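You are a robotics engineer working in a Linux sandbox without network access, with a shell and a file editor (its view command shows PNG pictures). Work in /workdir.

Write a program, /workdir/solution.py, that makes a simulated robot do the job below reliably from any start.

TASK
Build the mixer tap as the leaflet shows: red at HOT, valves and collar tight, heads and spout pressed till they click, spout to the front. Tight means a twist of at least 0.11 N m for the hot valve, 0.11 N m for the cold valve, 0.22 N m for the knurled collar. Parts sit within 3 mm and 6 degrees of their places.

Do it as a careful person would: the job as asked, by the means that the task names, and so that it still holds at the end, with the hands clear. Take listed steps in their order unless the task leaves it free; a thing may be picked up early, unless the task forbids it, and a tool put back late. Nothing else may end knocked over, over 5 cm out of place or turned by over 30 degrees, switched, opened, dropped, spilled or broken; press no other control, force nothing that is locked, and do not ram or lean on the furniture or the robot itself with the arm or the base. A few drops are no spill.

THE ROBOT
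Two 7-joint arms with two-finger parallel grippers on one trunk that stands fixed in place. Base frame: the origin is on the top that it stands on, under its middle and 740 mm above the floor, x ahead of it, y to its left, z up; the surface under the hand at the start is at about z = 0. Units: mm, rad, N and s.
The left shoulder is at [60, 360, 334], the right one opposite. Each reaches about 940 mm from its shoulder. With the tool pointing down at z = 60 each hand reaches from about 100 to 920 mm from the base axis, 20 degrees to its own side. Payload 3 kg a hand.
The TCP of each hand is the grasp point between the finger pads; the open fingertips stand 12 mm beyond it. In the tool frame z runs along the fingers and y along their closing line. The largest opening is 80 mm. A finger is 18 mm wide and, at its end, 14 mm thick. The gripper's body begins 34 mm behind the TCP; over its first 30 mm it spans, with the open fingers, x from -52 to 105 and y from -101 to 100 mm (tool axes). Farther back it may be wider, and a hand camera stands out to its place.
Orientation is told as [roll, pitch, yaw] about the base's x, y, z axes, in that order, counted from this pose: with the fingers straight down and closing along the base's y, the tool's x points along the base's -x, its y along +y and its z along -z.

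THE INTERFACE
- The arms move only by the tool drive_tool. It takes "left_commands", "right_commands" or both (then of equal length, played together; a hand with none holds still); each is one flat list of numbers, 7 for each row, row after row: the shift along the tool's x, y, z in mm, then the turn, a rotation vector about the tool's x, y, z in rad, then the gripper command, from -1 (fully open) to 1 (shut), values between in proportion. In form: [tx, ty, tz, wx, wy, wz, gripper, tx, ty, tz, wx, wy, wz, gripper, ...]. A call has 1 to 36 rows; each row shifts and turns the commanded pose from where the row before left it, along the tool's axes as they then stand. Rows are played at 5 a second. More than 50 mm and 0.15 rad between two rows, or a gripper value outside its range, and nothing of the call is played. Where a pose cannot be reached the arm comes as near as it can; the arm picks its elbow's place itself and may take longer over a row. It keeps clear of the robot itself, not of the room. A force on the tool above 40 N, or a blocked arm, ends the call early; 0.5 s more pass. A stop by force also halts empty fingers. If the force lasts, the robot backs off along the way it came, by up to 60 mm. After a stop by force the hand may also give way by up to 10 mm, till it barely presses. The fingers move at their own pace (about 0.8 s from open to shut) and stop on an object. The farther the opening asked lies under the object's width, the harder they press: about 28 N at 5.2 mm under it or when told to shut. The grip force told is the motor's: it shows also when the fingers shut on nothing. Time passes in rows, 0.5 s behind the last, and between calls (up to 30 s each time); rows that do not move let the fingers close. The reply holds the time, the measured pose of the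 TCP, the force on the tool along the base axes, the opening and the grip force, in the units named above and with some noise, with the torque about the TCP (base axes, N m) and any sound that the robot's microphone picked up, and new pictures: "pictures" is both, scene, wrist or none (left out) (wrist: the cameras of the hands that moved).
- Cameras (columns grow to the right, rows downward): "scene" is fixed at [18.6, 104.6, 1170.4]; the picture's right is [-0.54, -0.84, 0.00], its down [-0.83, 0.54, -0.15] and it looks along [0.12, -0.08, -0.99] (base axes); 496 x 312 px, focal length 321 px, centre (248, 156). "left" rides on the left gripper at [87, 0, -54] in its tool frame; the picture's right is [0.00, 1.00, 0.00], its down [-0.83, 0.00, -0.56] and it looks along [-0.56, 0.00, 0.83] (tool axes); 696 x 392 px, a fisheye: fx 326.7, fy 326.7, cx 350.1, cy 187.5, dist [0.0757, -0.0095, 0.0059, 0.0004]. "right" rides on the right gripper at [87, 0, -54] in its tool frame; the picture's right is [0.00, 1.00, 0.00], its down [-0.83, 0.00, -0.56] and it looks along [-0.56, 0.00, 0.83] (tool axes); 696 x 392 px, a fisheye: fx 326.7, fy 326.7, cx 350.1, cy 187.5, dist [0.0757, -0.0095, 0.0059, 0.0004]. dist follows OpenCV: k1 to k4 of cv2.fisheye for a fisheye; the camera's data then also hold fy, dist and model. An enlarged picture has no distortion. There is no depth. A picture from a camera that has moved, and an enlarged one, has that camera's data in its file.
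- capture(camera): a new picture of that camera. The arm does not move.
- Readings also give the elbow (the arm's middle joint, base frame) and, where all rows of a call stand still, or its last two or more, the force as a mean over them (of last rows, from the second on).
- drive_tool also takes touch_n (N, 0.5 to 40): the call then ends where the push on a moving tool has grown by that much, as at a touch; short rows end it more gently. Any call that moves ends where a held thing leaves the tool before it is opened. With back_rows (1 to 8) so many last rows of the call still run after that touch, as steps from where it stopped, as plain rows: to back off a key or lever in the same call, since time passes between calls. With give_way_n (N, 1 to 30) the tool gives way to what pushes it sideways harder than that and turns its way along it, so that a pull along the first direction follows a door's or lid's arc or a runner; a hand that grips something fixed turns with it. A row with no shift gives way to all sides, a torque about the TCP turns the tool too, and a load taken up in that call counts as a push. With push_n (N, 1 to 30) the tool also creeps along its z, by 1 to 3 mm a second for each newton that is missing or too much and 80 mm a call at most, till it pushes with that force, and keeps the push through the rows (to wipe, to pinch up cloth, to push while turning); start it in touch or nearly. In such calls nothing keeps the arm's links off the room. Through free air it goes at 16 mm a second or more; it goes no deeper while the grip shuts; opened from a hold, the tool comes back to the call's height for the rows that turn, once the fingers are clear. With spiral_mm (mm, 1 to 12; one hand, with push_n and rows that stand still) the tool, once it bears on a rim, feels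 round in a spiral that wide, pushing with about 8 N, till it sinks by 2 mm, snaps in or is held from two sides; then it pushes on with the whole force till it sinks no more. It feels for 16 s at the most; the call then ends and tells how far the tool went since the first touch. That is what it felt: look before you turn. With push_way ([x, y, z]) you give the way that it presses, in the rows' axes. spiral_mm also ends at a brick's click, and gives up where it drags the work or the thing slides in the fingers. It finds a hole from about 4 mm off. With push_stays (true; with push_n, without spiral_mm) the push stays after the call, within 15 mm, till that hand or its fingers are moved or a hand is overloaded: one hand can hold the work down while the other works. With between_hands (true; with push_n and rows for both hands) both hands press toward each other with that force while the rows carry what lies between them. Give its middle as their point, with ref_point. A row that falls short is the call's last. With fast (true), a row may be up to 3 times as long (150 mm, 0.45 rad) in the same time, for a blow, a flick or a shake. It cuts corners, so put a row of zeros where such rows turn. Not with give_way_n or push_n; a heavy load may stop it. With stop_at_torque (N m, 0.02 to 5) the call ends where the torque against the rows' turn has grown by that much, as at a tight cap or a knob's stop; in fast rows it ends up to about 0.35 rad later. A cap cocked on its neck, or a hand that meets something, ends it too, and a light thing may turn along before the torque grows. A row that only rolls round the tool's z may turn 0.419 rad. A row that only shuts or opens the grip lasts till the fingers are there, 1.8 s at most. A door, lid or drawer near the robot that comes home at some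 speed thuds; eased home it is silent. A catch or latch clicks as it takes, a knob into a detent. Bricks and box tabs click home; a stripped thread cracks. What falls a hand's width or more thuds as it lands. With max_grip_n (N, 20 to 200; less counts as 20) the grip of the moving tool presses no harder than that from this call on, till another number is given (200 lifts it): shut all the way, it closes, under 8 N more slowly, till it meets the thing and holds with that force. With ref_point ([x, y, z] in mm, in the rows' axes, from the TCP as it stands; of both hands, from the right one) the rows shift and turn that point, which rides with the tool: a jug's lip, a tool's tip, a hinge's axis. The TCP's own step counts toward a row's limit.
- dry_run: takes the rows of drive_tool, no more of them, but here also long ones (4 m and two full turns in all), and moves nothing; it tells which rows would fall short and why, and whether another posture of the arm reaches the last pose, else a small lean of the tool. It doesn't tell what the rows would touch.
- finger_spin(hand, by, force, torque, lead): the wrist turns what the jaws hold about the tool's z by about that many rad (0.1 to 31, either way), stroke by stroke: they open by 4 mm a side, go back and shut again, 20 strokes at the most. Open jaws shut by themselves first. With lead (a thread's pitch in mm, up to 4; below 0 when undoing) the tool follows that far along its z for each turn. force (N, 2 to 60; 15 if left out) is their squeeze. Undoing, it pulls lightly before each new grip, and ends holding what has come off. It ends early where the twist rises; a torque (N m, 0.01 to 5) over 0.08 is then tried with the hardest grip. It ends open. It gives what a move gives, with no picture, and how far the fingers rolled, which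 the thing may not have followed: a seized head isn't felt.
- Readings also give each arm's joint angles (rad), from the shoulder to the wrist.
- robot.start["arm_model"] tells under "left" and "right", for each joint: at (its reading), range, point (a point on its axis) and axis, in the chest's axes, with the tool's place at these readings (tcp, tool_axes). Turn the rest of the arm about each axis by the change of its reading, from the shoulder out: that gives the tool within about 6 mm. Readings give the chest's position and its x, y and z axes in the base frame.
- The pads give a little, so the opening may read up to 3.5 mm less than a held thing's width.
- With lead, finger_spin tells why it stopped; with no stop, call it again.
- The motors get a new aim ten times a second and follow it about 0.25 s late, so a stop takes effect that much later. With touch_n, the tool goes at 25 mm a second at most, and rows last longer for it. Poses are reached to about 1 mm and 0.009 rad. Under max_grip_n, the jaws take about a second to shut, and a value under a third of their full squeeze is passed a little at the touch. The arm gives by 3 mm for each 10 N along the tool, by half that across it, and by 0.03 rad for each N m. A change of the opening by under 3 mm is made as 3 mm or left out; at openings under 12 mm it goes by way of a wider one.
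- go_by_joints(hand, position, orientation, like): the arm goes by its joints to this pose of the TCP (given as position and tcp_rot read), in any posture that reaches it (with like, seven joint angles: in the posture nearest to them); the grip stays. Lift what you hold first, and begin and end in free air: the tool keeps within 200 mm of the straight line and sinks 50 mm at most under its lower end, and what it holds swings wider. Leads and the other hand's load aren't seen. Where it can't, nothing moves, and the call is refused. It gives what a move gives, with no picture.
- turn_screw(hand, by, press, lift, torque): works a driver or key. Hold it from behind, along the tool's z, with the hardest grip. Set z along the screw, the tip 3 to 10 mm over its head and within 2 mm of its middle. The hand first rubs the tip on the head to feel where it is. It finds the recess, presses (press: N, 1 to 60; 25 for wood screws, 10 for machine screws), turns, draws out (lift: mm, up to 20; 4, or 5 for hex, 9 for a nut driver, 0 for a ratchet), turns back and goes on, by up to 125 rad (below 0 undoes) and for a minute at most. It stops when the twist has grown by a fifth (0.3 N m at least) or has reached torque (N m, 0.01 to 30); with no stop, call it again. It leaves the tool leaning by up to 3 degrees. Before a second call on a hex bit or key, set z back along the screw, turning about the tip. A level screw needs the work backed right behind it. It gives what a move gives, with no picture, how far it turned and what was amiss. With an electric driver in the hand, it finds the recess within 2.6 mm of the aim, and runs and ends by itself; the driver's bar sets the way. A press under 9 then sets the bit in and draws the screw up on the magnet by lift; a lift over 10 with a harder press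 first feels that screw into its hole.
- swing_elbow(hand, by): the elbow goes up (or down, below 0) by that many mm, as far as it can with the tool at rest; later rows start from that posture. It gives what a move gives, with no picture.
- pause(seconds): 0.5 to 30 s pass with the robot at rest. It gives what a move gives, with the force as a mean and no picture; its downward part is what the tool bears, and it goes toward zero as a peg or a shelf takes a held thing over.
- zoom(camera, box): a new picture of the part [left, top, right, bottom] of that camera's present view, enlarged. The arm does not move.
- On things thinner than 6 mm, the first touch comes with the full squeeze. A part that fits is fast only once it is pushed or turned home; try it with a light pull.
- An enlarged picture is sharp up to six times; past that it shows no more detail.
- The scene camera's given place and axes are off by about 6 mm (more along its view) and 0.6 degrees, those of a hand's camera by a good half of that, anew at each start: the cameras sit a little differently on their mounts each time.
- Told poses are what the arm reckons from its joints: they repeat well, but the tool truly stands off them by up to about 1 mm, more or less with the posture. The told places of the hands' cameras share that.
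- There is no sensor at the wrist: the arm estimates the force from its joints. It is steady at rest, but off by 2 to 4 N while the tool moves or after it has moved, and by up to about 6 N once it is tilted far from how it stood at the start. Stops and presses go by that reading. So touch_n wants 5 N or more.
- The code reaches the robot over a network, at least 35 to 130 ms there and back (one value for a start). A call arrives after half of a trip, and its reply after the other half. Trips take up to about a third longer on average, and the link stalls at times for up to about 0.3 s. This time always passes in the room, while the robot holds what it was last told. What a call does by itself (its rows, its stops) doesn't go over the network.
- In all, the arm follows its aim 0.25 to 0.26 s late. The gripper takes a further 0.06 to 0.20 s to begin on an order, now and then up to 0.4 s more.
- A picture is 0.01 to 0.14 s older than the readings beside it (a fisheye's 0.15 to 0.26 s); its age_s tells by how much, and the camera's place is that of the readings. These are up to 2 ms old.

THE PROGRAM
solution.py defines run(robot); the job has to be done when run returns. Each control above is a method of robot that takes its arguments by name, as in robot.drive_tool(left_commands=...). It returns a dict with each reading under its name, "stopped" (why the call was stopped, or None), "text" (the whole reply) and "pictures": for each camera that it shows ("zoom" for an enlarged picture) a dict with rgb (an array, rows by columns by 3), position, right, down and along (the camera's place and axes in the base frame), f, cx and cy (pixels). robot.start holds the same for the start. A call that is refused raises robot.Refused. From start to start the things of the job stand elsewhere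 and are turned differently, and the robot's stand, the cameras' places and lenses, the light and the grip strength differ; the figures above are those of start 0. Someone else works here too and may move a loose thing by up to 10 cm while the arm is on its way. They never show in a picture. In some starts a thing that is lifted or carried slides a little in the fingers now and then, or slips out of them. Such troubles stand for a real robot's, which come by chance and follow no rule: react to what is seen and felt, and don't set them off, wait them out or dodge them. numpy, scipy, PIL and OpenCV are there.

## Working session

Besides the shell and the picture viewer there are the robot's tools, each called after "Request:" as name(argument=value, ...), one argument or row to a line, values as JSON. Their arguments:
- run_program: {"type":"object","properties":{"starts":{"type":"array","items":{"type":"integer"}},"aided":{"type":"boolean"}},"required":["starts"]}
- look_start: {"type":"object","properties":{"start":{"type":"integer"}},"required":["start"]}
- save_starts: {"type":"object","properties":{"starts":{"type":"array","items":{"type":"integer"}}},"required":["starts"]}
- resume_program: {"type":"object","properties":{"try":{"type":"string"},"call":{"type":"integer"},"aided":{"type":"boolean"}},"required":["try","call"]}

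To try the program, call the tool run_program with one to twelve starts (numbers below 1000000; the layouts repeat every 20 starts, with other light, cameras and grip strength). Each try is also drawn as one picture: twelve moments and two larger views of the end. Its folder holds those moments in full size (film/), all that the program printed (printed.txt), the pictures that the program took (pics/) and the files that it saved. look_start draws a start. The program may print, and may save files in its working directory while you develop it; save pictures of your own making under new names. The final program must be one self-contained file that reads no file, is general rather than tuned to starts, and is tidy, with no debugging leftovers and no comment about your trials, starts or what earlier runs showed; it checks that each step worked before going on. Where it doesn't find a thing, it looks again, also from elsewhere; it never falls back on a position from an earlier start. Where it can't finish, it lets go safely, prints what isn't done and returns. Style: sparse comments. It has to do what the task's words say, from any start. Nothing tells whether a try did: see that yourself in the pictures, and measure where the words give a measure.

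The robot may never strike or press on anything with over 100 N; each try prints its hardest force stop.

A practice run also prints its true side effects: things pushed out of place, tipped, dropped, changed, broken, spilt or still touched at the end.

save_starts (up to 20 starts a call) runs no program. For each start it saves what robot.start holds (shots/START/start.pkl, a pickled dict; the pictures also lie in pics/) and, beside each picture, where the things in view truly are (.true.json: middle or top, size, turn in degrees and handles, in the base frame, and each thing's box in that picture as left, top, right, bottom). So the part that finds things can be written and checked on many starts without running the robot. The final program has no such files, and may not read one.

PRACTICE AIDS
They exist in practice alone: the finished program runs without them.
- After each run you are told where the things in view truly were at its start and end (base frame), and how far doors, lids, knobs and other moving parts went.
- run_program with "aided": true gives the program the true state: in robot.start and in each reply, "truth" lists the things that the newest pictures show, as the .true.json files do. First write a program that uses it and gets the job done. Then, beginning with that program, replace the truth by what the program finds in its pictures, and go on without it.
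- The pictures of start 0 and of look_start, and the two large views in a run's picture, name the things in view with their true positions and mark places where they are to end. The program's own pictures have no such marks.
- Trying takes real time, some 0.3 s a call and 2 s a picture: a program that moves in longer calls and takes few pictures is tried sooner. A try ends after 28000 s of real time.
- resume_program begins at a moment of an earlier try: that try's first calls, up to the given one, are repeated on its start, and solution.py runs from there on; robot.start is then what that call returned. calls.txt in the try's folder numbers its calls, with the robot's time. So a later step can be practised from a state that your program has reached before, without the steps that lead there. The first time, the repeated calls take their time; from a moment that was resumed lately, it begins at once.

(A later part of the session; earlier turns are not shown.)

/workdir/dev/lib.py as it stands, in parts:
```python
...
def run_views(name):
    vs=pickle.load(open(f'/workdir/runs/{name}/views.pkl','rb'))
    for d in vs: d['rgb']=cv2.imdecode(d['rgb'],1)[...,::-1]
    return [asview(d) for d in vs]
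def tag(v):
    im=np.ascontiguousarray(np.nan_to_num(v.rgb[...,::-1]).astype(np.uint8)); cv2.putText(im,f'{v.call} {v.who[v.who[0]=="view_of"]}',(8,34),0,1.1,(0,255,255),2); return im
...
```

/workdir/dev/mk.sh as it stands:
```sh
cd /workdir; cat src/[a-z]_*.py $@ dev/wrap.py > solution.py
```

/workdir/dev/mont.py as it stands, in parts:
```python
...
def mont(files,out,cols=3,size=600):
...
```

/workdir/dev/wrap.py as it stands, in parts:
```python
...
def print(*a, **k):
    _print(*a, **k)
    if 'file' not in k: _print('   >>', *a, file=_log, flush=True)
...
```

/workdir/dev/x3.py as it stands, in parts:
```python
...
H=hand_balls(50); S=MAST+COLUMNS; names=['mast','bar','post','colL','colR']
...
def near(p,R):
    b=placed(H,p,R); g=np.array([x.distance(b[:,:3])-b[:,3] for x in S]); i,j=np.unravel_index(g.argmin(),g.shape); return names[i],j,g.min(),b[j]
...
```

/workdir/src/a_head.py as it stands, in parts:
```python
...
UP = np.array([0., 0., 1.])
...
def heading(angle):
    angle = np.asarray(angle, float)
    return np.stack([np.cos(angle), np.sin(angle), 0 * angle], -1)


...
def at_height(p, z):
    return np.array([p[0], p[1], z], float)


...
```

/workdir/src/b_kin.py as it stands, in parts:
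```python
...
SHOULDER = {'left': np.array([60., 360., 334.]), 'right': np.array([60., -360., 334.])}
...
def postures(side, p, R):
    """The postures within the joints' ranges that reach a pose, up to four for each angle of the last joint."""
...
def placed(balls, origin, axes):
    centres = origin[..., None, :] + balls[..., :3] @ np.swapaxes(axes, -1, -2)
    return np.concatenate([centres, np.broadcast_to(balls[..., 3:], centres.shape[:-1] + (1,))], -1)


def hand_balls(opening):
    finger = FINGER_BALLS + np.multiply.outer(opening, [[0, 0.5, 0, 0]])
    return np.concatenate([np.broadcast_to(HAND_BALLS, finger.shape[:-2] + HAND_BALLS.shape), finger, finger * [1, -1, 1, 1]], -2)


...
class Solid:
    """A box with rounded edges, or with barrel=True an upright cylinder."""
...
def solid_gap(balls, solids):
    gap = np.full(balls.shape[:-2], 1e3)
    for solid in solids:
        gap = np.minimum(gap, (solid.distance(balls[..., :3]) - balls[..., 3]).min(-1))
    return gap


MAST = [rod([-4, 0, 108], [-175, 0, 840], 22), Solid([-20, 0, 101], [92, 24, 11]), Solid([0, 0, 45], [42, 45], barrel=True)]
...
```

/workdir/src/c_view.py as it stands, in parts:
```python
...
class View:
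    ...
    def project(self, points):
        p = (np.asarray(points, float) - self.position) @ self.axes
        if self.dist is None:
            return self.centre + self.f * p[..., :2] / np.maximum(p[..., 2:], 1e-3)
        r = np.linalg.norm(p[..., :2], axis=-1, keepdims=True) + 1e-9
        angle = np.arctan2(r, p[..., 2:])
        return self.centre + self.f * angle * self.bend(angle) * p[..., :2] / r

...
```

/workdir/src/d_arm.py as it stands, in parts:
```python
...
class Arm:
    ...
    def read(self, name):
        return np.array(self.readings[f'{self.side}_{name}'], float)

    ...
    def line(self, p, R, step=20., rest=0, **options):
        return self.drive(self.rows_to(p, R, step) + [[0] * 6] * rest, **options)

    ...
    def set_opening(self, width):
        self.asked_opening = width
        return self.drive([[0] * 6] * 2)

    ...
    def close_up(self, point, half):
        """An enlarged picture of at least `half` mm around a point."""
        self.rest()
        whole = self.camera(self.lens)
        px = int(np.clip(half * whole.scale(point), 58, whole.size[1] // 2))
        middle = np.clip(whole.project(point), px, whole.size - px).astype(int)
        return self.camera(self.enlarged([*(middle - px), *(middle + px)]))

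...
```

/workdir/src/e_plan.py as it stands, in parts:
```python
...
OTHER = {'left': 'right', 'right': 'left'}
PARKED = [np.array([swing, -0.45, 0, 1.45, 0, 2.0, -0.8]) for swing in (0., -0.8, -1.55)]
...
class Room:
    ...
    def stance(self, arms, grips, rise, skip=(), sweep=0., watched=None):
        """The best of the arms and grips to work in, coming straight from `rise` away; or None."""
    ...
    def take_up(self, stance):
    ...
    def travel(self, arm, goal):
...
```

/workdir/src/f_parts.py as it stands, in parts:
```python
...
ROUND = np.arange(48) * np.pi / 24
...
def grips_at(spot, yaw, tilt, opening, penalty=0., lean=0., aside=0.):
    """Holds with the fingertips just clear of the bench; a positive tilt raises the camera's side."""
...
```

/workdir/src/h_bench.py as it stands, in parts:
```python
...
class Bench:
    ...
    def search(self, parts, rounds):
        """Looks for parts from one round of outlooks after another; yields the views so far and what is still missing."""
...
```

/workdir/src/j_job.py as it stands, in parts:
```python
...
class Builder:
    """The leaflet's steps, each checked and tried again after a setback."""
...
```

```bash
cd /workdir/dev && sed -i 's/rows=sorted((near(p,R)\[:3\]+(s,p.round(),near(p,R)\[3\].round())) for s,p,R in B)/rows=sorted([(near(p,R)[:3]+(s,p.round(),near(p,R)[3].round())) for s,p,R in B],key=lambda r:r[:3])/' x3.py && python x3.py
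```

```text
bar [  0. -82. -54.  21.] -22 r [128.   8.  57.] [ 46.   7. 111.]
bar [  0. -62. -54.  21.] -15 r [ 37. -49.  64.] [ 47.  12. 118.]
bar [  0. -62. -54.  21.] -15 r [ 60. -51.  64.] [ 44.   9. 118.]
bar [  0.  38. -54.  21.] -15 r [ 63. -42.  64.] [ 52.  -6. 118.]
bar [  0.  58. -54.  21.] -16 r [125. -38.  72.] [ 61. -25. 117.]
bar [  0.  58. -54.  21.] -14 r [116.  32.  65.] [ 62.  11. 119.]
bar [  0.  78. -54.  21.] -7 l [102.  91.  72.] [ 67.  22. 126.]
bar [  0.  78. -54.  21.] -5 r [104.  55.  79.] [ 23.  35. 124.]
bar [  0. -78. -86.  26.] -35 r [131. -45.  17.] [63.  2. 99.]
bar [  0. -78. -86.  26.] -33 r [138.  11.  23.] [ 56.  12. 105.]
bar [  0. -78. -86.  26.] -30 r [ 92. 103.  31.] [ 68.  14. 102.]
bar [  0. -78. -86.  26.] -27 r [77. 72. 17.] [ 71. -10.  99.]
bar [  0. -78. -86.  26.] -27 l [140.  34.  21.] [ 59.  23. 103.]
bar [  0. -78. -86.  26.] -25 r [137.  64.  25.] [54. 25. 96.]
bar [  0. -78. -86.  26.] -23 r [114. -32.  15.] [ 63.  27. 101.]
bar [  0. -78. -86.  26.] -13 r [133.  29.  17.] [ 56.  37. 103.]
bar [  0. -78. -86.  26.] -9 r [62. 86. 19.] [89. -2. 90.]
bar [  0. -52. -86.  26.] -24 l [72. 82. 32.] [ 68.  24. 114.]
bar [  0. -52. -86.  26.] -23 r [118.   7.  16.] [ 75. -23. 102.]
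bar [  0. -52. -86.  26.] -5 r [105.  -3.  18.] [ 72.  45. 100.]
bar [  0.  52. -86.  26.] -27 r [110. -19.  16.] [ 71.  16. 102.]
bar [  0.  78. -86.  26.] -26 r [129.  10.  17.] [ 59. -24. 103.]
bar [  0.  78. -86.  26.] -23 r [46. 95. 16.] [75. 18. 98.]
bar [  0.  78. -86.  26.] -16 r [141.  23.  20.] [ 59.  34. 102.]
bar [  0. -20. -86.  33.] -23 r [ 93. -26.  40.] [ 61. -21. 122.]
bar [  0.  20. -86.  33.] -27 r [96. -8. 36.] [ 64.  -3. 118.]
bar [  0.  20. -86.  33.] -23 r [111. -12.  24.] [ 82. -26. 106.]
bar [-11. -93. -42.   9.] -20 l [69. 89. 64.] [ 46.  -4. 101.]
bar [-11. -93. -42.   9.] -14 l [109.  62.  65.] [ 30.  11. 107.]
bar [-11. -93. -42.   9.] -12 l [ 19. 119.  80.] [ 25.  21. 108.]
bar [-11. -93. -42.   9.] -11 l [95. 81. 67.] [ 22.  22. 109.]
bar [-11. -93. -42.   9.] -8 l [124.  80.  47.] [50. 22. 89.]
bar [ 11. -93. -42.   9.] -6 r [114. -42.  64.] [ 21. -27. 106.]
bar [ 11.  93. -42.   9.] -6 r [101.  86.  50.] [29. 27. 93.]
bar [-36.   0. -68.  22.] -20 r [105.  77.  65.] [ 74.  16. 101.]
bar [-43.  -8. -51.  13.] -15 l [55. 49. 59.] [ 33.  12. 110.]
bar [-43.   8. -51.  13.] 7 l [149.  59.  98.] [ 89.  34. 116.]
bar [ 93.   0. -64.  21.] -27 r [145. -27.  72.] [ 39.  -6. 106.]
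bar [ 93.   0. -64.  21.] -26 r [130.   8.  41.] [ 38.  19. 105.]
bar [ 93.   0. -64.  21.] -19 l [81. 47. 25.] [ 37.  -7. 114.]
bar [ 93.   0. -64.  21.] -15 r [129. -22.  38.] [ 37. -30. 102.]
bar [ 93.   0. -64.  21.] -9 l [106.  63.  60.] [ 22.  24. 124.]
bar [ 93.   0. -64.  21.] -6 r [113.  24.  77.] [  7.  39. 111.]
bar [-3.5 32.   5.5  7. ] -15 r [ 51. -24. 110.] [ 39.   6. 104.]
bar [-3.5 32.   5.5  7. ] 20 r [ 79.  55. 144.] [ 70.  24. 138.]
bar [-3.5 32.  -2.   7. ] -16 l [50. 39. 99.] [ 63.   9. 101.]
bar [-3.5 32.  -2.   7. ] -4 l [57. 33. 90.] [75.  6. 92.]
bar [  0.  40. -13.  11.] -17 r [ 66. -41.  93.] [ 44.  -8. 106.]
bar [  0.  40. -13.  11.] -16 r [ 90. -28.  94.] [ 58.  -4. 107.]
bar [  0.  45. -27.  12.] -16 r [94. 53. 77.] [ 62.  20. 103.]
bar [ -3.5 -32.    5.5   7. ] -14 r [ 39.  18. 108.] [ 65.  -1. 101.]
bar [  0. -40. -13.  11.] -11 r [110.  20.  92.] [ 72.   7. 105.]
bar [  0. -45. -27.  12.] -15 r [100. -50.  82.] [ 65. -21. 109.]
colL [-11.  93. -42.   9.] 15 r [122. 224. 119.] [ 41. 270. 162.]
colL [ 11. -93. -42.   9.] 26 l [217. 332. 246.] [133. 288. 287.]
colL [ 11. -93. -42.   9.] 30 l [190. 276. 246.] [ 97. 260. 287.]
colL [ 11. -93. -42.   9.] 31 l [191. 447. 242.] [168. 355. 283.]
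colL [   0.   92. -112.   16.] 23 r [151. 183. 114.] [104. 262. 226.]
colL [   0.   92. -112.   16.] 24 r [ 79. 162. 113.] [ 80. 254. 225.]
colL [   0.  -92. -112.   16.] 27 r [ 81. 165. 114.] [ 98. 255. 226.]
colL [   0.  -92. -112.   16.] 31 r [102. 166. 108.] [ 56. 245. 220.]
colL [-43.   8. -51.  13.] 15 r [ 67. 238. 100.] [ 68. 265. 161.]
colL [ 93.   0. -64.  21.] 10 l [139. 508. 242.] [ 99. 451. 331.]
colL [ 93.   0. -64.  21.] 15 r [ 85. 220.  59.] [ 68. 256. 164.]
colL [ 93.   0. -64.  21.] 15 l [166. 452.  59.] [127. 439. 164.]
colL [ 93.   0. -64.  21.] 26 l [205. 373. 175.] [174. 347. 280.]
mast [  0. -82. -54.  21.] -2 l [ 38. 105. 152.] [ -1.  33. 206.]
mast [  0. -62. -54.  21.] 1 l [  8.  63. 206.] [  6.   1. 260.]
mast [  0. -62. -54.  21.] 24 r [ 49.  46. 187.] [ 32. -14. 241.]
mast [  0.  58. -54.  21.] 2 l [ 16.  42. 197.] [  6. -15. 251.]
mast [  0. -78. -86.  26.] 6 r [ 74. -24. 215.] [ -7. -37. 297.]
mast [  0.  78. -86.  26.] 7 r [ 48.  33. 138.] [-27.  55. 224.]
mast [  0.  78. -86.  26.] 12 r [ 27.  66. 236.] [-51.  60. 322.]
mast [  0.  78. -86.  26.] 15 r [ 34.  70. 229.] [-43.  62. 315.]
mast [  0.  20. -86.  33.] -4 r [ 27.  -4. 150.] [ 16.  13. 236.]
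mast [-11. -93. -42.   9.] 1 r [ 34.  91. 229.] [-39.  32. 271.]
mast [-11.  93. -42.   9.] 0 r [ 38.  28. 233.] [-35. -30. 276.]
mast [-11.  93. -42.   9.] 41 r [ 52. 133. 243.] [  6.  52. 285.]
mast [ 11. -93. -42.   9.] -3 r [ 78.  43. 167.] [ -0.  -7. 210.]
mast [ 11. -93. -42.   9.] -3 r [ 21. 106. 191.] [-10.  17. 232.]
mast [ 11. -93. -42.   9.] -2 l [ 37.  85. 110.] [ 15.  -6. 152.]
mast [ 11. -93. -42.   9.] -1 l [ 67.  64. 214.] [-10.  11. 255.]
mast [ 11. -93. -42.   9.] -1 l [ 24.  80. 196.] [ -5.  -8. 239.]
mast [ 11. -93. -42.   9.] 36 l [ 10. 143. 241.] [ -0.  50. 284.]
mast [ 11.  93. -42.   9.] -3 r [ 71. -57. 176.] [ -1.   1. 219.]
mast [ 11.  93. -42.   9.] 13 r [ 53.  42. 235.] [-40.  44. 278.]
mast [ 11.  93. -42.   9.] 24 r [ 39. 128. 215.] [  0.  41. 252.]
mast [ 11.  93. -42.   9.] 40 l [111.  40. 235.] [ 18.  40. 277.]
mast [   0.    0. -137.   47.] 6 l [ 43.  62. 166.] [  3.  56. 297.]
mast [   0.    0. -137.   47.] 13 r [ 35. 136. 129.] [ 22.  60. 242.]
mast [   0.    0. -137.   47.] 31 l [ 82. 141.  82.] [ 46.  72. 195.]
mast [   0.    0. -137.   47.] 45 l [ 46. 160. 229.] [ -2.  99. 342.]
mast [   0.    0. -137.   47.] 48 r [ 46. 185.  45.] [ 21. 111. 158.]
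mast [   0.   68. -125.   27.] -5 r [45. 62. 92.] [-31.  44. 211.]
mast [   0.   68. -125.   27.] 6 l [ 50. 108. 191.] [  4.  21. 294.]
mast [   0.   68. -125.   27.] 24 r [107.  25. 222.] [ 18. -16. 325.]
mast [   0.   68. -125.   27.] 36 r [ 71.  74. 208.] [ 31.   7. 327.]
mast [   0.  -68. -125.   27.] 12 l [115.  36. 159.] [ 18.  23. 262.]
mast [   0.   92. -112.   16.] -3 r [ 95.  48. 110.] [  1.  19. 217.]
mast [   0.  -92. -112.   16.] -1 r [ 61.  91. 232.] [-32.  30. 324.]
mast [   0.  -92. -112.   16.] 0 r [ 66.  75. 179.] [-20.  29. 286.]
mast [-36.   0. -68.  22.] 2 r [ 57.  68. 114.] [ 18.  30. 168.]
mast [-36.   0. -68.  22.] 4 l [ 40.  57. 226.] [-10.  35. 280.]
mast [-43.  -8. -51.  13.] -5 r [ 35.  -3. 153.] [ -5. -22. 204.]
mast [-43.  -8. -51.  13.] 0 r [ 56.   8. 134.] [ 13.  -3. 185.]
mast [-43.  -8. -51.  13.] 0 l [ 42.  32. 163.] [  7.   7. 214.]
mast [-43.  -8. -51.  13.] 28 r [ 27.  79. 215.] [  9.  39. 266.]
mast [-43.   8. -51.  13.] -2 r [ 25. -51. 132.] [ 11. -10. 183.]
mast [-43.   8. -51.  13.] -2 r [ 40.  10. 201.] [ -4.   5. 252.]
mast [-43.   8. -51.  13.] 0 r [ 34.  19. 137.] [  7.  15. 198.]
mast [ 93.   0. -64.  21.] -6 r [ 75. -56.  53.] [ 10. -29. 142.]
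mast [ 93.   0. -64.  21.] -6 r [79.  8. 85.] [ 11.  22. 174.]
mast [ 93.   0. -64.  21.] -4 r [ 39.  22. 135.] [ -2.  21. 240.]
mast [ 93.   0. -64.  21.] -3 r [ 45.  19. 145.] [-22.  39. 234.]
mast [ 93.   0. -64.  21.] 0 r [ 68.  66. 194.] [-21.  39. 258.]
mast [ 93.   0. -64.  21.] 0 r [ 98.  52. 141.] [ 17.   6. 205.]
mast [ 93.   0. -64.  21.] 29 r [ 54.  55. 194.] [-37.  72. 258.]
mast [-3.5 32.   5.5  7. ] 1 l [  5.  37. 250.] [ -6.   7. 244.]
mast [-3.5 32.   5.5  7. ] 4 r [ 33.  22. 198.] [  9.   1. 194.]
mast [ 3.5 32.   5.5  7. ] 3 r [ 26. -49. 139.] [ 16. -18. 135.]
mast [ -3.5 -32.    5.5   7. ] 3 r [ 47. -19. 144.] [ 21.   0. 140.]
mast [ -3.5 -32.    5.5   7. ] 4 r [  9. -46. 239.] [ -4. -17. 235.]
mast [  3.5 -32.    5.5   7. ] 32 r [ 69.  15. 186.] [ 41.  -2. 183.]
post [  0. -78. -86.  26.] 3 r [ 25. 156.  23.] [30. 64. 94.]
post [  0.  78. -86.  26.] -1 r [ 99. 106.  21.] [ 38.  51. 103.]
post [ 3.5 32.   5.5  7. ] -7 r [49. 26. 67.] [18. 38. 64.]
bar [-43.  -8. -51.  13.] -21
bar [-43.   8. -51.  13.] -20
bar [-36.   0. -68.  22.] -26
bar [-11. -93. -42.   9.] -16
bar [-11.  93. -42.   9.] -16
bar [ -3.5 -32.    5.5   7. ] -14
bar [-3.5 32.  -2.   7. ] -15
bar [-3.5 32.   5.5  7. ] -14
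bar [   0.  -92. -112.   16.] -22
bar [  0. -82. -54.  21.] -27
bar [  0. -78. -86.  26.] -30
bar [   0.  -68. -125.   27.] -24
bar [  0. -62. -54.  21.] -19
bar [  0. -52. -86.  26.] -23
bar [  0. -45. -27.  12.] -17
bar [  0. -42. -54.  21.] -12
bar [  0. -40. -13.  11.] -16
bar [  0. -22. -54.  21.] -16
bar [  0. -20. -86.  33.] -21
bar [  0.  -2. -54.  21.] 9
bar [   0.    0. -137.   47.] -24
bar [  0.  18. -54.  21.] -10
bar [  0.  20. -86.  33.] -23
bar [  0.  38. -54.  21.] -23
bar [  0.  40. -13.  11.] -16
bar [  0.  45. -27.  12.] -17
bar [  0.  52. -86.  26.] -30
bar [  0.  58. -54.  21.] -25
bar [   0.   68. -125.   27.] -18
bar [  0.  78. -86.  26.] -26
bar [  0.  78. -54.  21.] -27
bar [   0.   92. -112.   16.] -6
bar [  3.5 -32.   -2.    7. ] 0
bar [  3.5 -32.    5.5   7. ] -12
bar [ 3.5 32.   5.5  7. ] -14
bar [ 11. -93. -42.   9.] -16
bar [ 11.  93. -42.   9.] -9
bar [ 58.   0. -82.  14.] -18
bar [ 93.   0. -64.  21.] -26
colL [-43.   8. -51.  13.] 15
colL [-11. -93. -42.   9.] 28
colL [-11.  93. -42.   9.] 15
colL [   0.  -92. -112.   16.] 27
colL [   0.   92. -112.   16.] 20
colL [ 11.  93. -42.   9.] 21
colL [ 93.   0. -64.  21.] 10
mast [-43.  -8. -51.  13.] -3
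mast [-43.   8. -51.  13.] 0
mast [-36.   0. -68.  22.] 4
mast [-11. -93. -42.   9.] 1
mast [-11.  93. -42.   9.] 2
mast [ -3.5 -32.    5.5   7. ] 5
mast [-3.5 32.   5.5  7. ] 6
mast [   0.  -92. -112.   16.] -3
mast [  0. -78. -86.  26.] 8
mast [   0.  -68. -125.   27.] 13
mast [  0. -62. -54.  21.] 5
mast [   0.    0. -137.   47.] 9
mast [  0.  20. -86.  33.] -1
mast [  0.  58. -54.  21.] 4
mast [   0.   68. -125.   27.] -5
mast [  0.  78. -86.  26.] 8
mast [  0.  78. -54.  21.] 7
mast [   0.   92. -112.   16.] 0
mast [ 3.5 32.   5.5  7. ] 5
mast [ 11. -93. -42.   9.] -1
mast [ 11.  93. -42.   9.] -2
mast [ 58.   0. -82.  14.] 4
mast [ 93.   0. -64.  21.] -4
post [-43.  -8. -51.  13.] -1
post [-43.   8. -51.  13.] -1
post [-36.   0. -68.  22.] 21
post [-11. -93. -42.   9.] 6
post [-11.  93. -42.   9.] 13
post [  0. -82. -54.  21.] 8
post [  0. -78. -86.  26.] 10
post [ 3.5 32.   5.5  7. ] -7
post [ 11. -93. -42.   9.] 12
post [ 11.  93. -42.   9.] 2
post [ 93.   0. -64.  21.] -13
```

```bash
cd /workdir && cat > tmp/exp.py <<'EOF'

def _exp_build(self):
    rng = np.random.default_rng(2); out = []
    self.room.solids = {'unseen': [Solid([600, 0, 0], [450, 1000, 250])]}
    A = self.room.arms
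    for side, at, n, arc in (('right', [250, 100, 340], 330, (-1.7, -0.1)), ('left', [330, 100, 340], 170, (-1.7, -0.3)), ('left', [330, 520, 340], 100, (0, 1.9))):
        arm = A[side]
        self.room.travel(A[OTHER[side]], PARKED[0]); self.room.travel(A[OTHER[side]], PARKED[1])
        st = self.room.stance([arm], grips_at(np.array(at, float), ROUND[::4], 0, 50), 0 * UP)
        self.room.travel(arm, st.posture); arm.set_opening(50)
        if n > 100:
            for yaw in (2.6, -2.6):
                s2 = self.room.stance([arm], grips_at(np.array([200, 170 * np.sign(-yaw), 320.]), yaw + np.pi, -0.3, 50), 0 * UP)
                if s2: self.room.travel(arm, s2.posture); arm.close_up(np.array([0, 0, 90.]), 130)
            self.room.travel(arm, st.posture)
        k = 0
        while k < n:
            way = heading(rng.uniform(*arc)); p = at_height(SHOULDER['left'] + 290 * way, rng.choice([20, 30, 40, 70, 100, 150]))
            g = grips_at(p, rng.uniform(-np.pi, np.pi), rng.choice([0, 0, 0.3, -0.3, 0.6]), 50); R = g.R[0]
            if Rotation.from_matrix(arm.R.T @ R).magnitude() > 2.5 or solid_gap(placed(hand_balls(50), p, R), MAST) < 0 or not len(postures(side, p - 60 * way, R)): continue
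            k += 1
            rows = [[*((at_height(p, 340) + [60, 0, 0] - arm.p) @ arm.R), *Rotation.from_matrix(arm.R.T @ R).as_rotvec(), -0.25], [*(np.array([-60, 0, p[2] - 340]) @ R), 0, 0, 0, -0.25]] + [[*(-5 * way @ R), 0, 0, 0, -0.25]] * 34
            try: t = self.robot.robot.dry_run(**{side + '_commands': [float(v) for r in rows for v in r]})['text']
            except self.robot.Refused as e: t = 'REFUSED ' + str(e)
            out.append((side, p, way, R, t))
    _pk.dump(out, open('probe.pkl', 'wb'))
Builder.build = _exp_build
EOF
sh dev/mk.sh tmp/exp.py
```

```text
(no output)
```

Request:
run_program(
  starts=[7],
  aided=true,
)

```text
start 7: the program ran to its end; ended at 32 s after 18 calls; force stops 0; side effects: none; picture: runs/027_start7/film.png
truly, at the start (base frame, mm): valve shroud middle [371.0, 166.0, 22.0], turned 5.0 degrees; valve shroud middle [149.0, 253.0, 22.0], turned -2.0 degrees; spout bush middle [110.0, 122.0, 13.0], turned -8.0 degrees; hot valve middle [315.0, 418.0, 33.0], turned -90.0 degrees; hot tap head middle [431.0, -225.0, 16.0], turned -89.0 degrees; cold valve middle [315.0, 363.0, 33.0], turned -90.0 degrees; cold tap head middle [134.0, -128.0, 16.0], turned -127.0 degrees; knurled collar middle [161.0, 11.0, 10.0], turned -90.0 degrees; swan neck spout middle [317.0, -150.0, 115.0], turned -90.0 degrees; leaflet middle [543.0, 196.0, 133.0], turned -86.0 degrees; thread tape reel middle [740.0, -410.0, 8.0], turned -90.0 degrees
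truly, at the end (base frame, mm): valve shroud middle [371.0, 166.0, 22.0], turned 5.0 degrees; valve shroud middle [149.0, 253.0, 22.0], turned -2.0 degrees; spout bush middle [110.0, 122.0, 13.0], turned -8.0 degrees; hot valve middle [315.0, 418.0, 33.0], turned -90.0 degrees; hot tap head middle [431.0, -225.0, 16.0], turned -89.0 degrees; cold valve middle [315.0, 363.0, 33.0], turned -90.0 degrees; cold tap head middle [134.0, -128.0, 16.0], turned -127.0 degrees; knurled collar middle [161.0, 11.0, 10.0], turned -90.0 degrees; swan neck spout middle [317.0, -150.0, 115.0], turned -90.0 degrees
Stopped: no free way for the right arm. Not fitted: hot valve, cold valve, hot shroud, cold shroud, hot head, cold head, bush, collar, spout.
```

```bash
cd /workdir/dev && cat > x4.py <<'EOF'
from x3 import *
import collections
B2=[];F2=[];c=collections.Counter()
for s,p,way,R,t in pickle.load(open('../runs/027_start7/probe.pkl','rb')):
    m=re.search(r'\(row (\d+): ([^;]*); short by ([\d.]+)',t); c[s,m and (min(3,int(m[1])),m[2][:30])]+=1
    k=int(m[1]) if m else 37
    F2+=[(s,p-5*way*(j-2),R) for j in range(2,k-1)]
    if m and k>2 and 'meet' in m[2]: B2.append((s,p-way*(5*(k-2)-float(m[3])),R,m[2][-4:]))
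if __name__=='__main__':
    print(c.most_common(8))
    rows=sorted([(near(p,R)[:3]+(s,p.round(),near(p,R)[3].round(),w)) for s,p,R,w in B2],key=lambda r:(r[6],r[3],r[5][2]))
    for r in rows[::2]: d=r[5][:2]-[60,360]; print(r[6],r[3][0],r[0],H[r[1]].astype(int),round(r[2]),'z',int(r[5][2]),'ang',int(np.degrees(np.arctan2(d[1],d[0]))))
    ims=[]
    for v in run_views('027_start7'):
        im=tag(v); b=MAST[1]
        C=np.array([[i,j,k] for i in (-1,1) for j in (-1,1) for k in (-1,1)]); uv=v.project(b.centre+C*b.half).astype(int)
        for i in range(8):
            for j in range(i):
                if abs(C[i]-C[j]).sum()==2: cv2.line(im,tuple(uv[i]),tuple(uv[j]),(0,255,0),1)
        for z in (0,90): cv2.polylines(im,[v.project(42*heading(ROUND)+z*UP).astype(np.int32)],True,(0,0,255),1)
        ims.append(im)
    mont(ims,'/workdir/tmp/a.png',2,640)
EOF
python x4.py
```

```text
Traceback (most recent call last):
  File "/workdir/dev/x4.py", line 4, in <module>
    for s,p,way,R,t in pickle.load(open('../runs/027_start7/probe.pkl','rb')):
                                   ~~~~^^^^^^^^^^^^^^^^^^^^^^^^^^^^^^^^^^^^^
FileNotFoundError: [Errno 2] No such file or directory: '../runs/027_start7/probe.pkl'
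```

View /workdir/tmp/a.png

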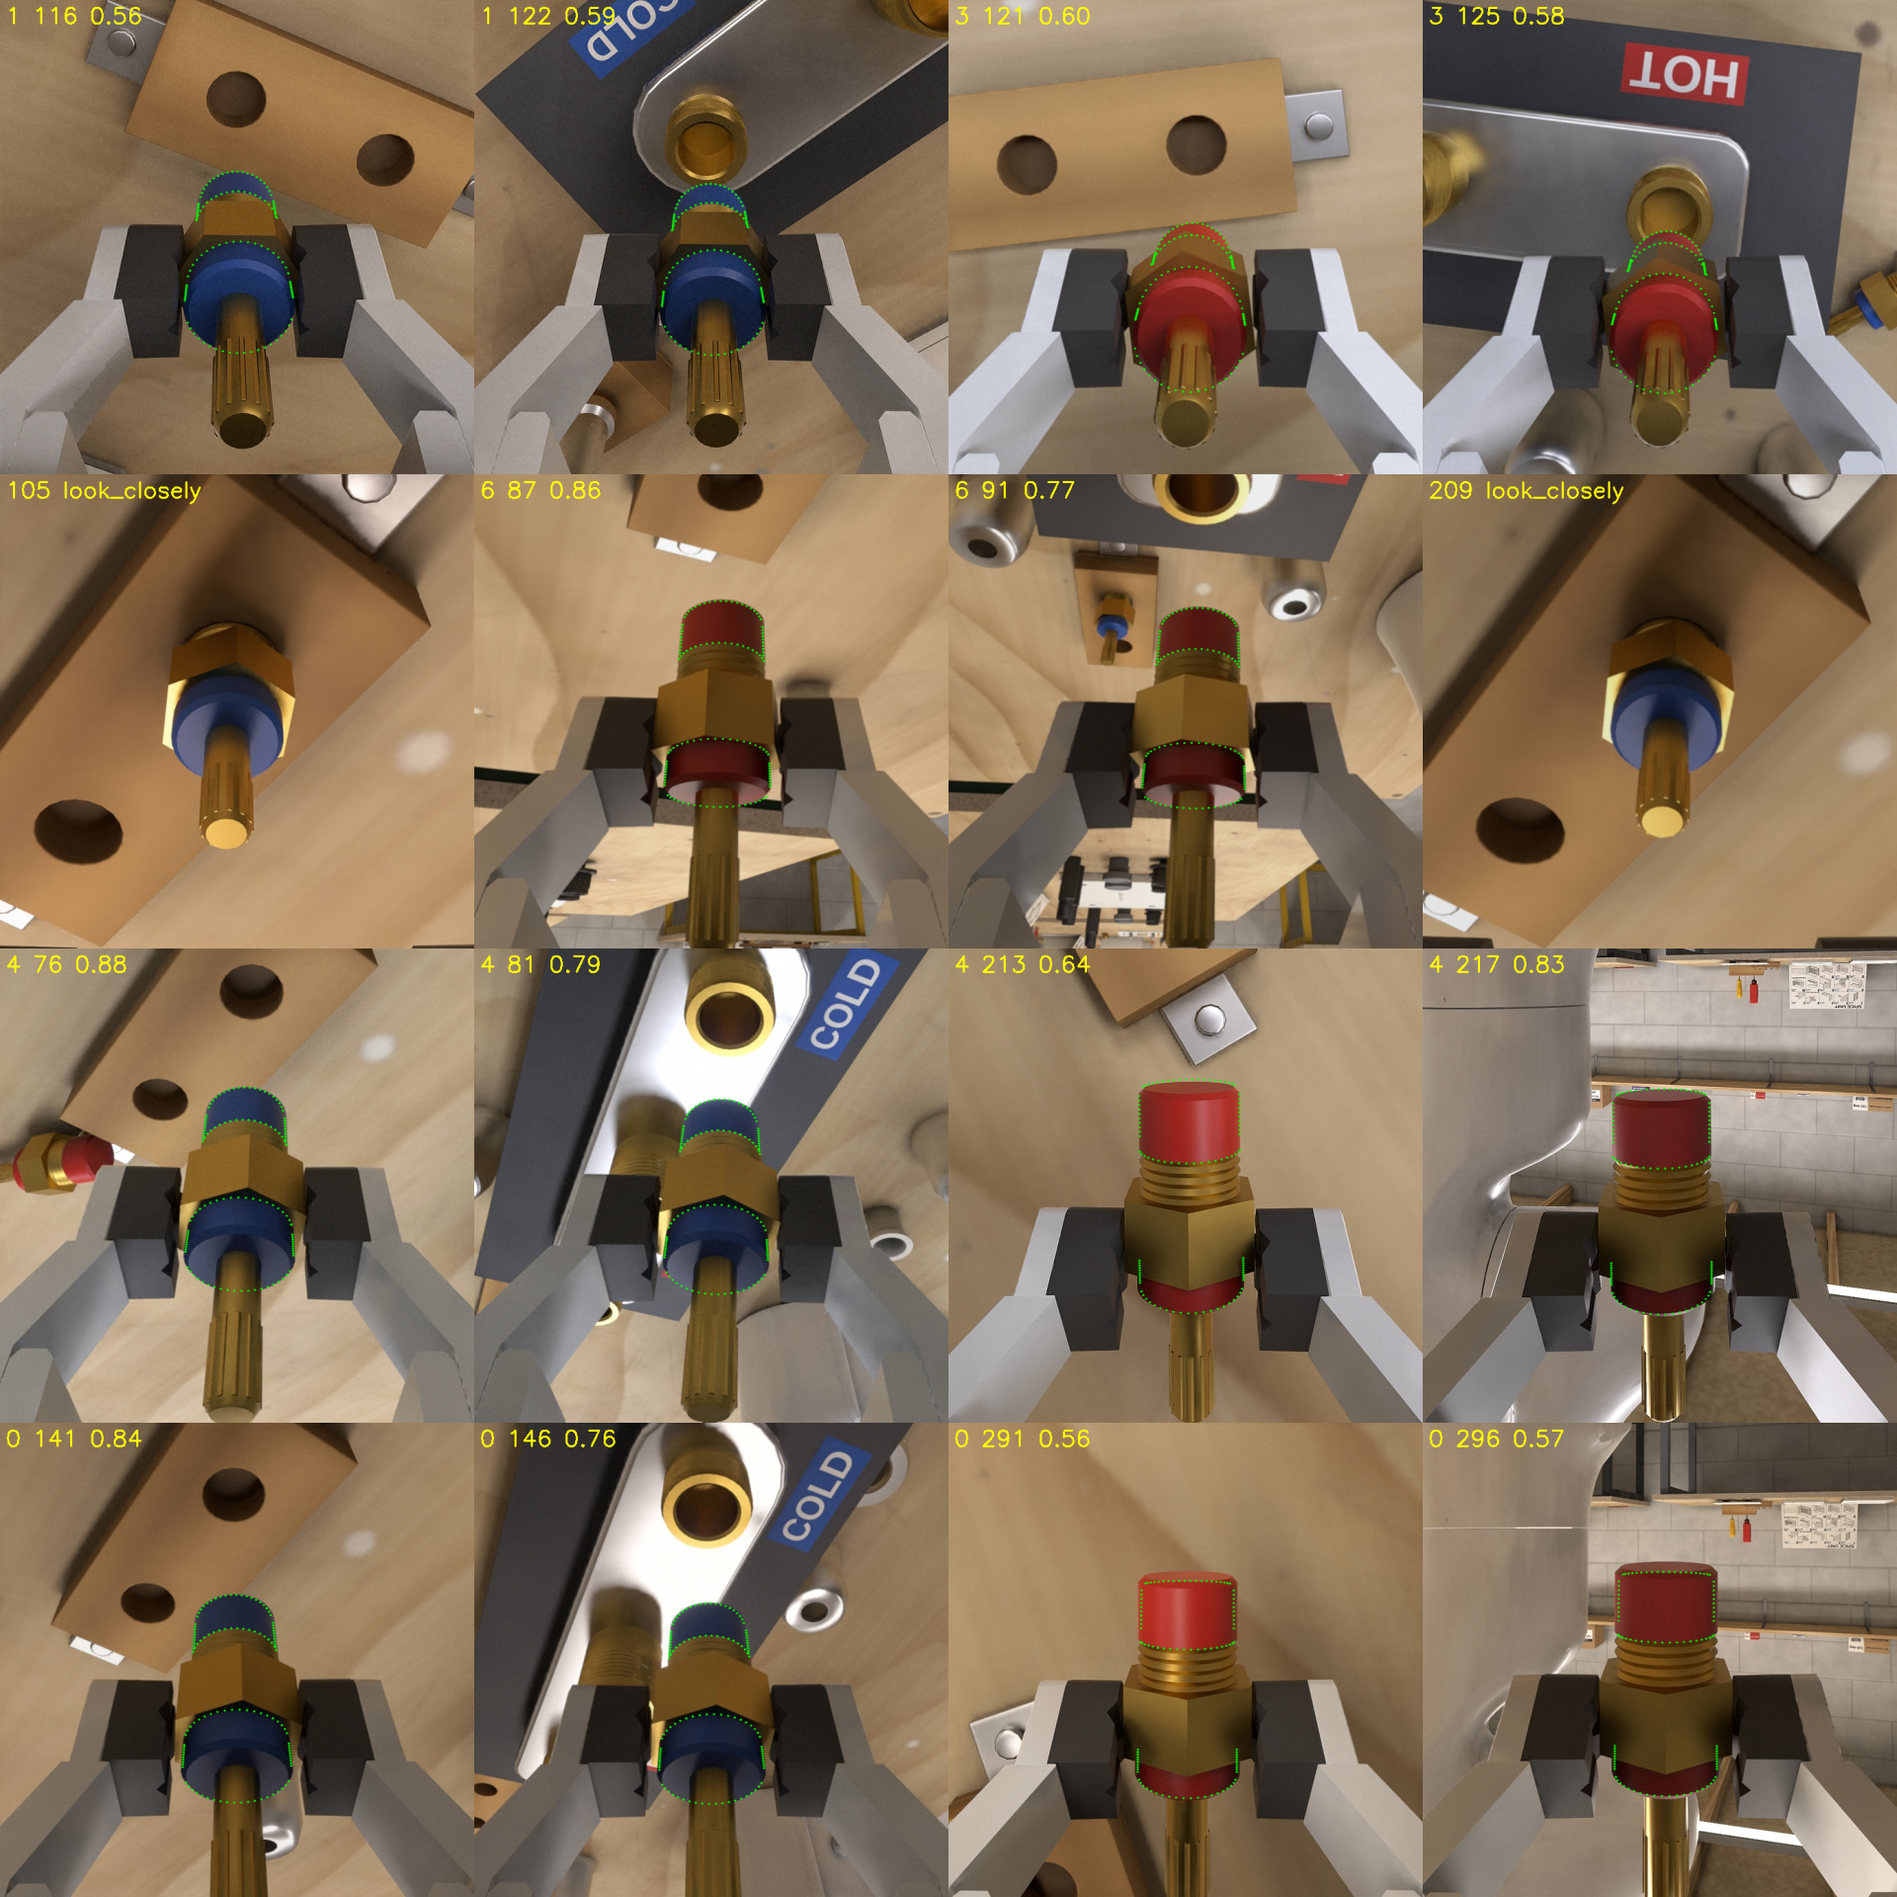

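```bash
cd /workdir && tail -14 runs/027_start7/log.txt | cut -c1-330; python - <<'EOF'
s=open('tmp/exp.py').read()
a=s.index("        if n > 100:"); b=s.index("        k = 0")
s=s[:a]+s[b:]
s=s.replace("Builder.build =","""    for at, yaw, tilt in (([200, 0, 330.], 0, 0.6), ([60, 170, 330.], 1.2, -0.1), ([130, -130, 330.], -0.8, 0.1)):
        s2 = self.room.stance([arm], grips_at(np.array(at), yaw + np.array([0, .4, -.4]), tilt, 50), 0 * UP)
        if s2: self.room.take_up(s2); arm.close_up(np.array([0, 0, 90.]), 130)
Builder.build =""")
open('tmp/exp.py','w').write(s)
EOF
sh dev/mk.sh tmp/exp.py; sed -i 's/027_start7\/probe/028_start7\/probe/; s/in run_views(.027_start7.)/in run_views("027_start7")+run_views("028_start7")/' dev/x4.py
```

```text
6 jump<travel<_exp_build go_by r  15.2 [222.8, -49.9, 362.6] [-0.157, 0.1, 1.541] F [0.2, 0.6, -0.6] Tz -0.05 w 50.0 q [ 1.18 -0.63 -0.    2.58 -0.2   1.23 -0.3 ]
7 jump<travel<_exp_build go_by r  18.9 [200.2, -170.2, 320.0] [0.0, -0.297, -0.545] F [-0.4, 0.6, -0.7] Tz 0.06 w 50.0 q [ 1.29 -1.09 -0.11  2.94 -0.4   1.37  1.88]
9 close_up<_exp_build zoom r 
10 jump<travel<_exp_build go_by r  REFUSED it found no way there; nothing moved [ 0.98 -0.08  0.38  2.26 -0.27  0.77  0.99]
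11 jump<travel<_exp_build go_by r  21.9 [223.3, -13.6, 360.5] [-0.033, -0.372, -0.03] F [0.3, 0.5, -0.2] Tz -0.02 w 50.0 q [ 1.1  -0.59  0.17  2.6  -0.31  1.06  1.42]
12 jump<travel<_exp_build go_by r  REFUSED it found no way there; nothing moved [ 0.98 -0.08  0.38  2.26 -0.27  0.77  0.99]
13 jump<travel<_exp_build go_by r  23.3 [217.3, 79.3, 347.6] [-0.045, -0.346, 0.263] F [1.4, -1.0, -2.4] Tz 0.02 w 50.0 q [ 1.03 -0.33  0.28  2.42 -0.29  0.92  1.21]
14 jump<travel<_exp_build go_by r  REFUSED it found no way there; nothing moved [ 0.98 -0.08  0.38  2.26 -0.27  0.77  0.99]
15 line<jump<travel drive r {'right_commands': 10, 'touch_n': 15} 27.3 [203.1, 150.1, 326.0] [-0.007, -0.305, 0.482] F [-1.7, 0.6, -0.6] Tz 0.1 w 50.0 q [ 1.05 -0.14  0.29  2.3  -0.28  0.8   1.04] right hand out of reach, approached as far as the arm can: row 9 (row 9: the arm would meet the other arm; short by 10.0 mm and 0.035
16 jump<travel<_exp_build go_by r  REFUSED it found no way there; nothing moved [ 0.98 -0.08  0.38  2.26 -0.27  0.77  0.99]
17 line<jump<travel drive r {'right_commands': 3, 'touch_n': 15} 28.2 [203.2, 150.0, 326.0] [-0.007, -0.305, 0.482] F [-1.8, 0.7, -0.7] Tz 0.1 w 50.0 q [ 1.05 -0.14  0.29  2.3  -0.28  0.8   1.04] right hand out of reach, approached as far as the arm can: row 1 (row 1: the arm would meet the other arm; short by 7.0 mm and 0.017 r
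   >> Stopped: no free way for the right arm. Not fitted: hot valve, cold valve, hot shroud, cold shroud, hot head, cold head, bush, collar, spout.
18 jump<travel<park go_by r  31.7 [391.9, -360.3, 738.7] [-0.101, -0.101, 0.801] F [-0.6, 0.4, -1.3] Tz 0.0 w 50.0 q [ 0.01 -0.45 -0.01  1.45 -0.    2.   -0.79]
   # cpu 0.93
```

Request:
run_program(
  starts=[7],
  aided=true,
)

```text
start 7: the program ran to its end; ended at 126 s after 629 calls; force stops 0; side effects: none; picture: runs/028_start7/film.png
truly, at the start (base frame, mm): valve shroud middle [371.0, 166.0, 22.0], turned 5.0 degrees; valve shroud middle [149.0, 253.0, 22.0], turned -2.0 degrees; spout bush middle [110.0, 122.0, 13.0], turned -8.0 degrees; hot valve middle [315.0, 418.0, 33.0], turned -90.0 degrees; hot tap head middle [431.0, -225.0, 16.0], turned -89.0 degrees; cold valve middle [315.0, 363.0, 33.0], turned -90.0 degrees; cold tap head middle [134.0, -128.0, 16.0], turned -127.0 degrees; knurled collar middle [161.0, 11.0, 10.0], turned -90.0 degrees; swan neck spout middle [317.0, -150.0, 115.0], turned -90.0 degrees; leaflet middle [543.0, 196.0, 133.0], turned -86.0 degrees; thread tape reel middle [740.0, -410.0, 8.0], turned -90.0 degrees
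truly, at the end (base frame, mm): valve shroud middle [371.0, 166.0, 22.0], turned 5.0 degrees; valve shroud middle [149.0, 253.0, 22.0], turned -2.0 degrees; spout bush middle [110.0, 122.0, 13.0], turned -8.0 degrees; hot valve middle [315.0, 418.0, 33.0], turned -90.0 degrees; hot tap head middle [431.0, -225.0, 16.0], turned -89.0 degrees; cold valve middle [315.0, 363.0, 33.0], turned -90.0 degrees; cold tap head middle [134.0, -128.0, 16.0], turned -127.0 degrees; knurled collar middle [161.0, 11.0, 10.0], turned -90.0 degrees; swan neck spout middle [317.0, -150.0, 115.0], turned -90.0 degrees
```

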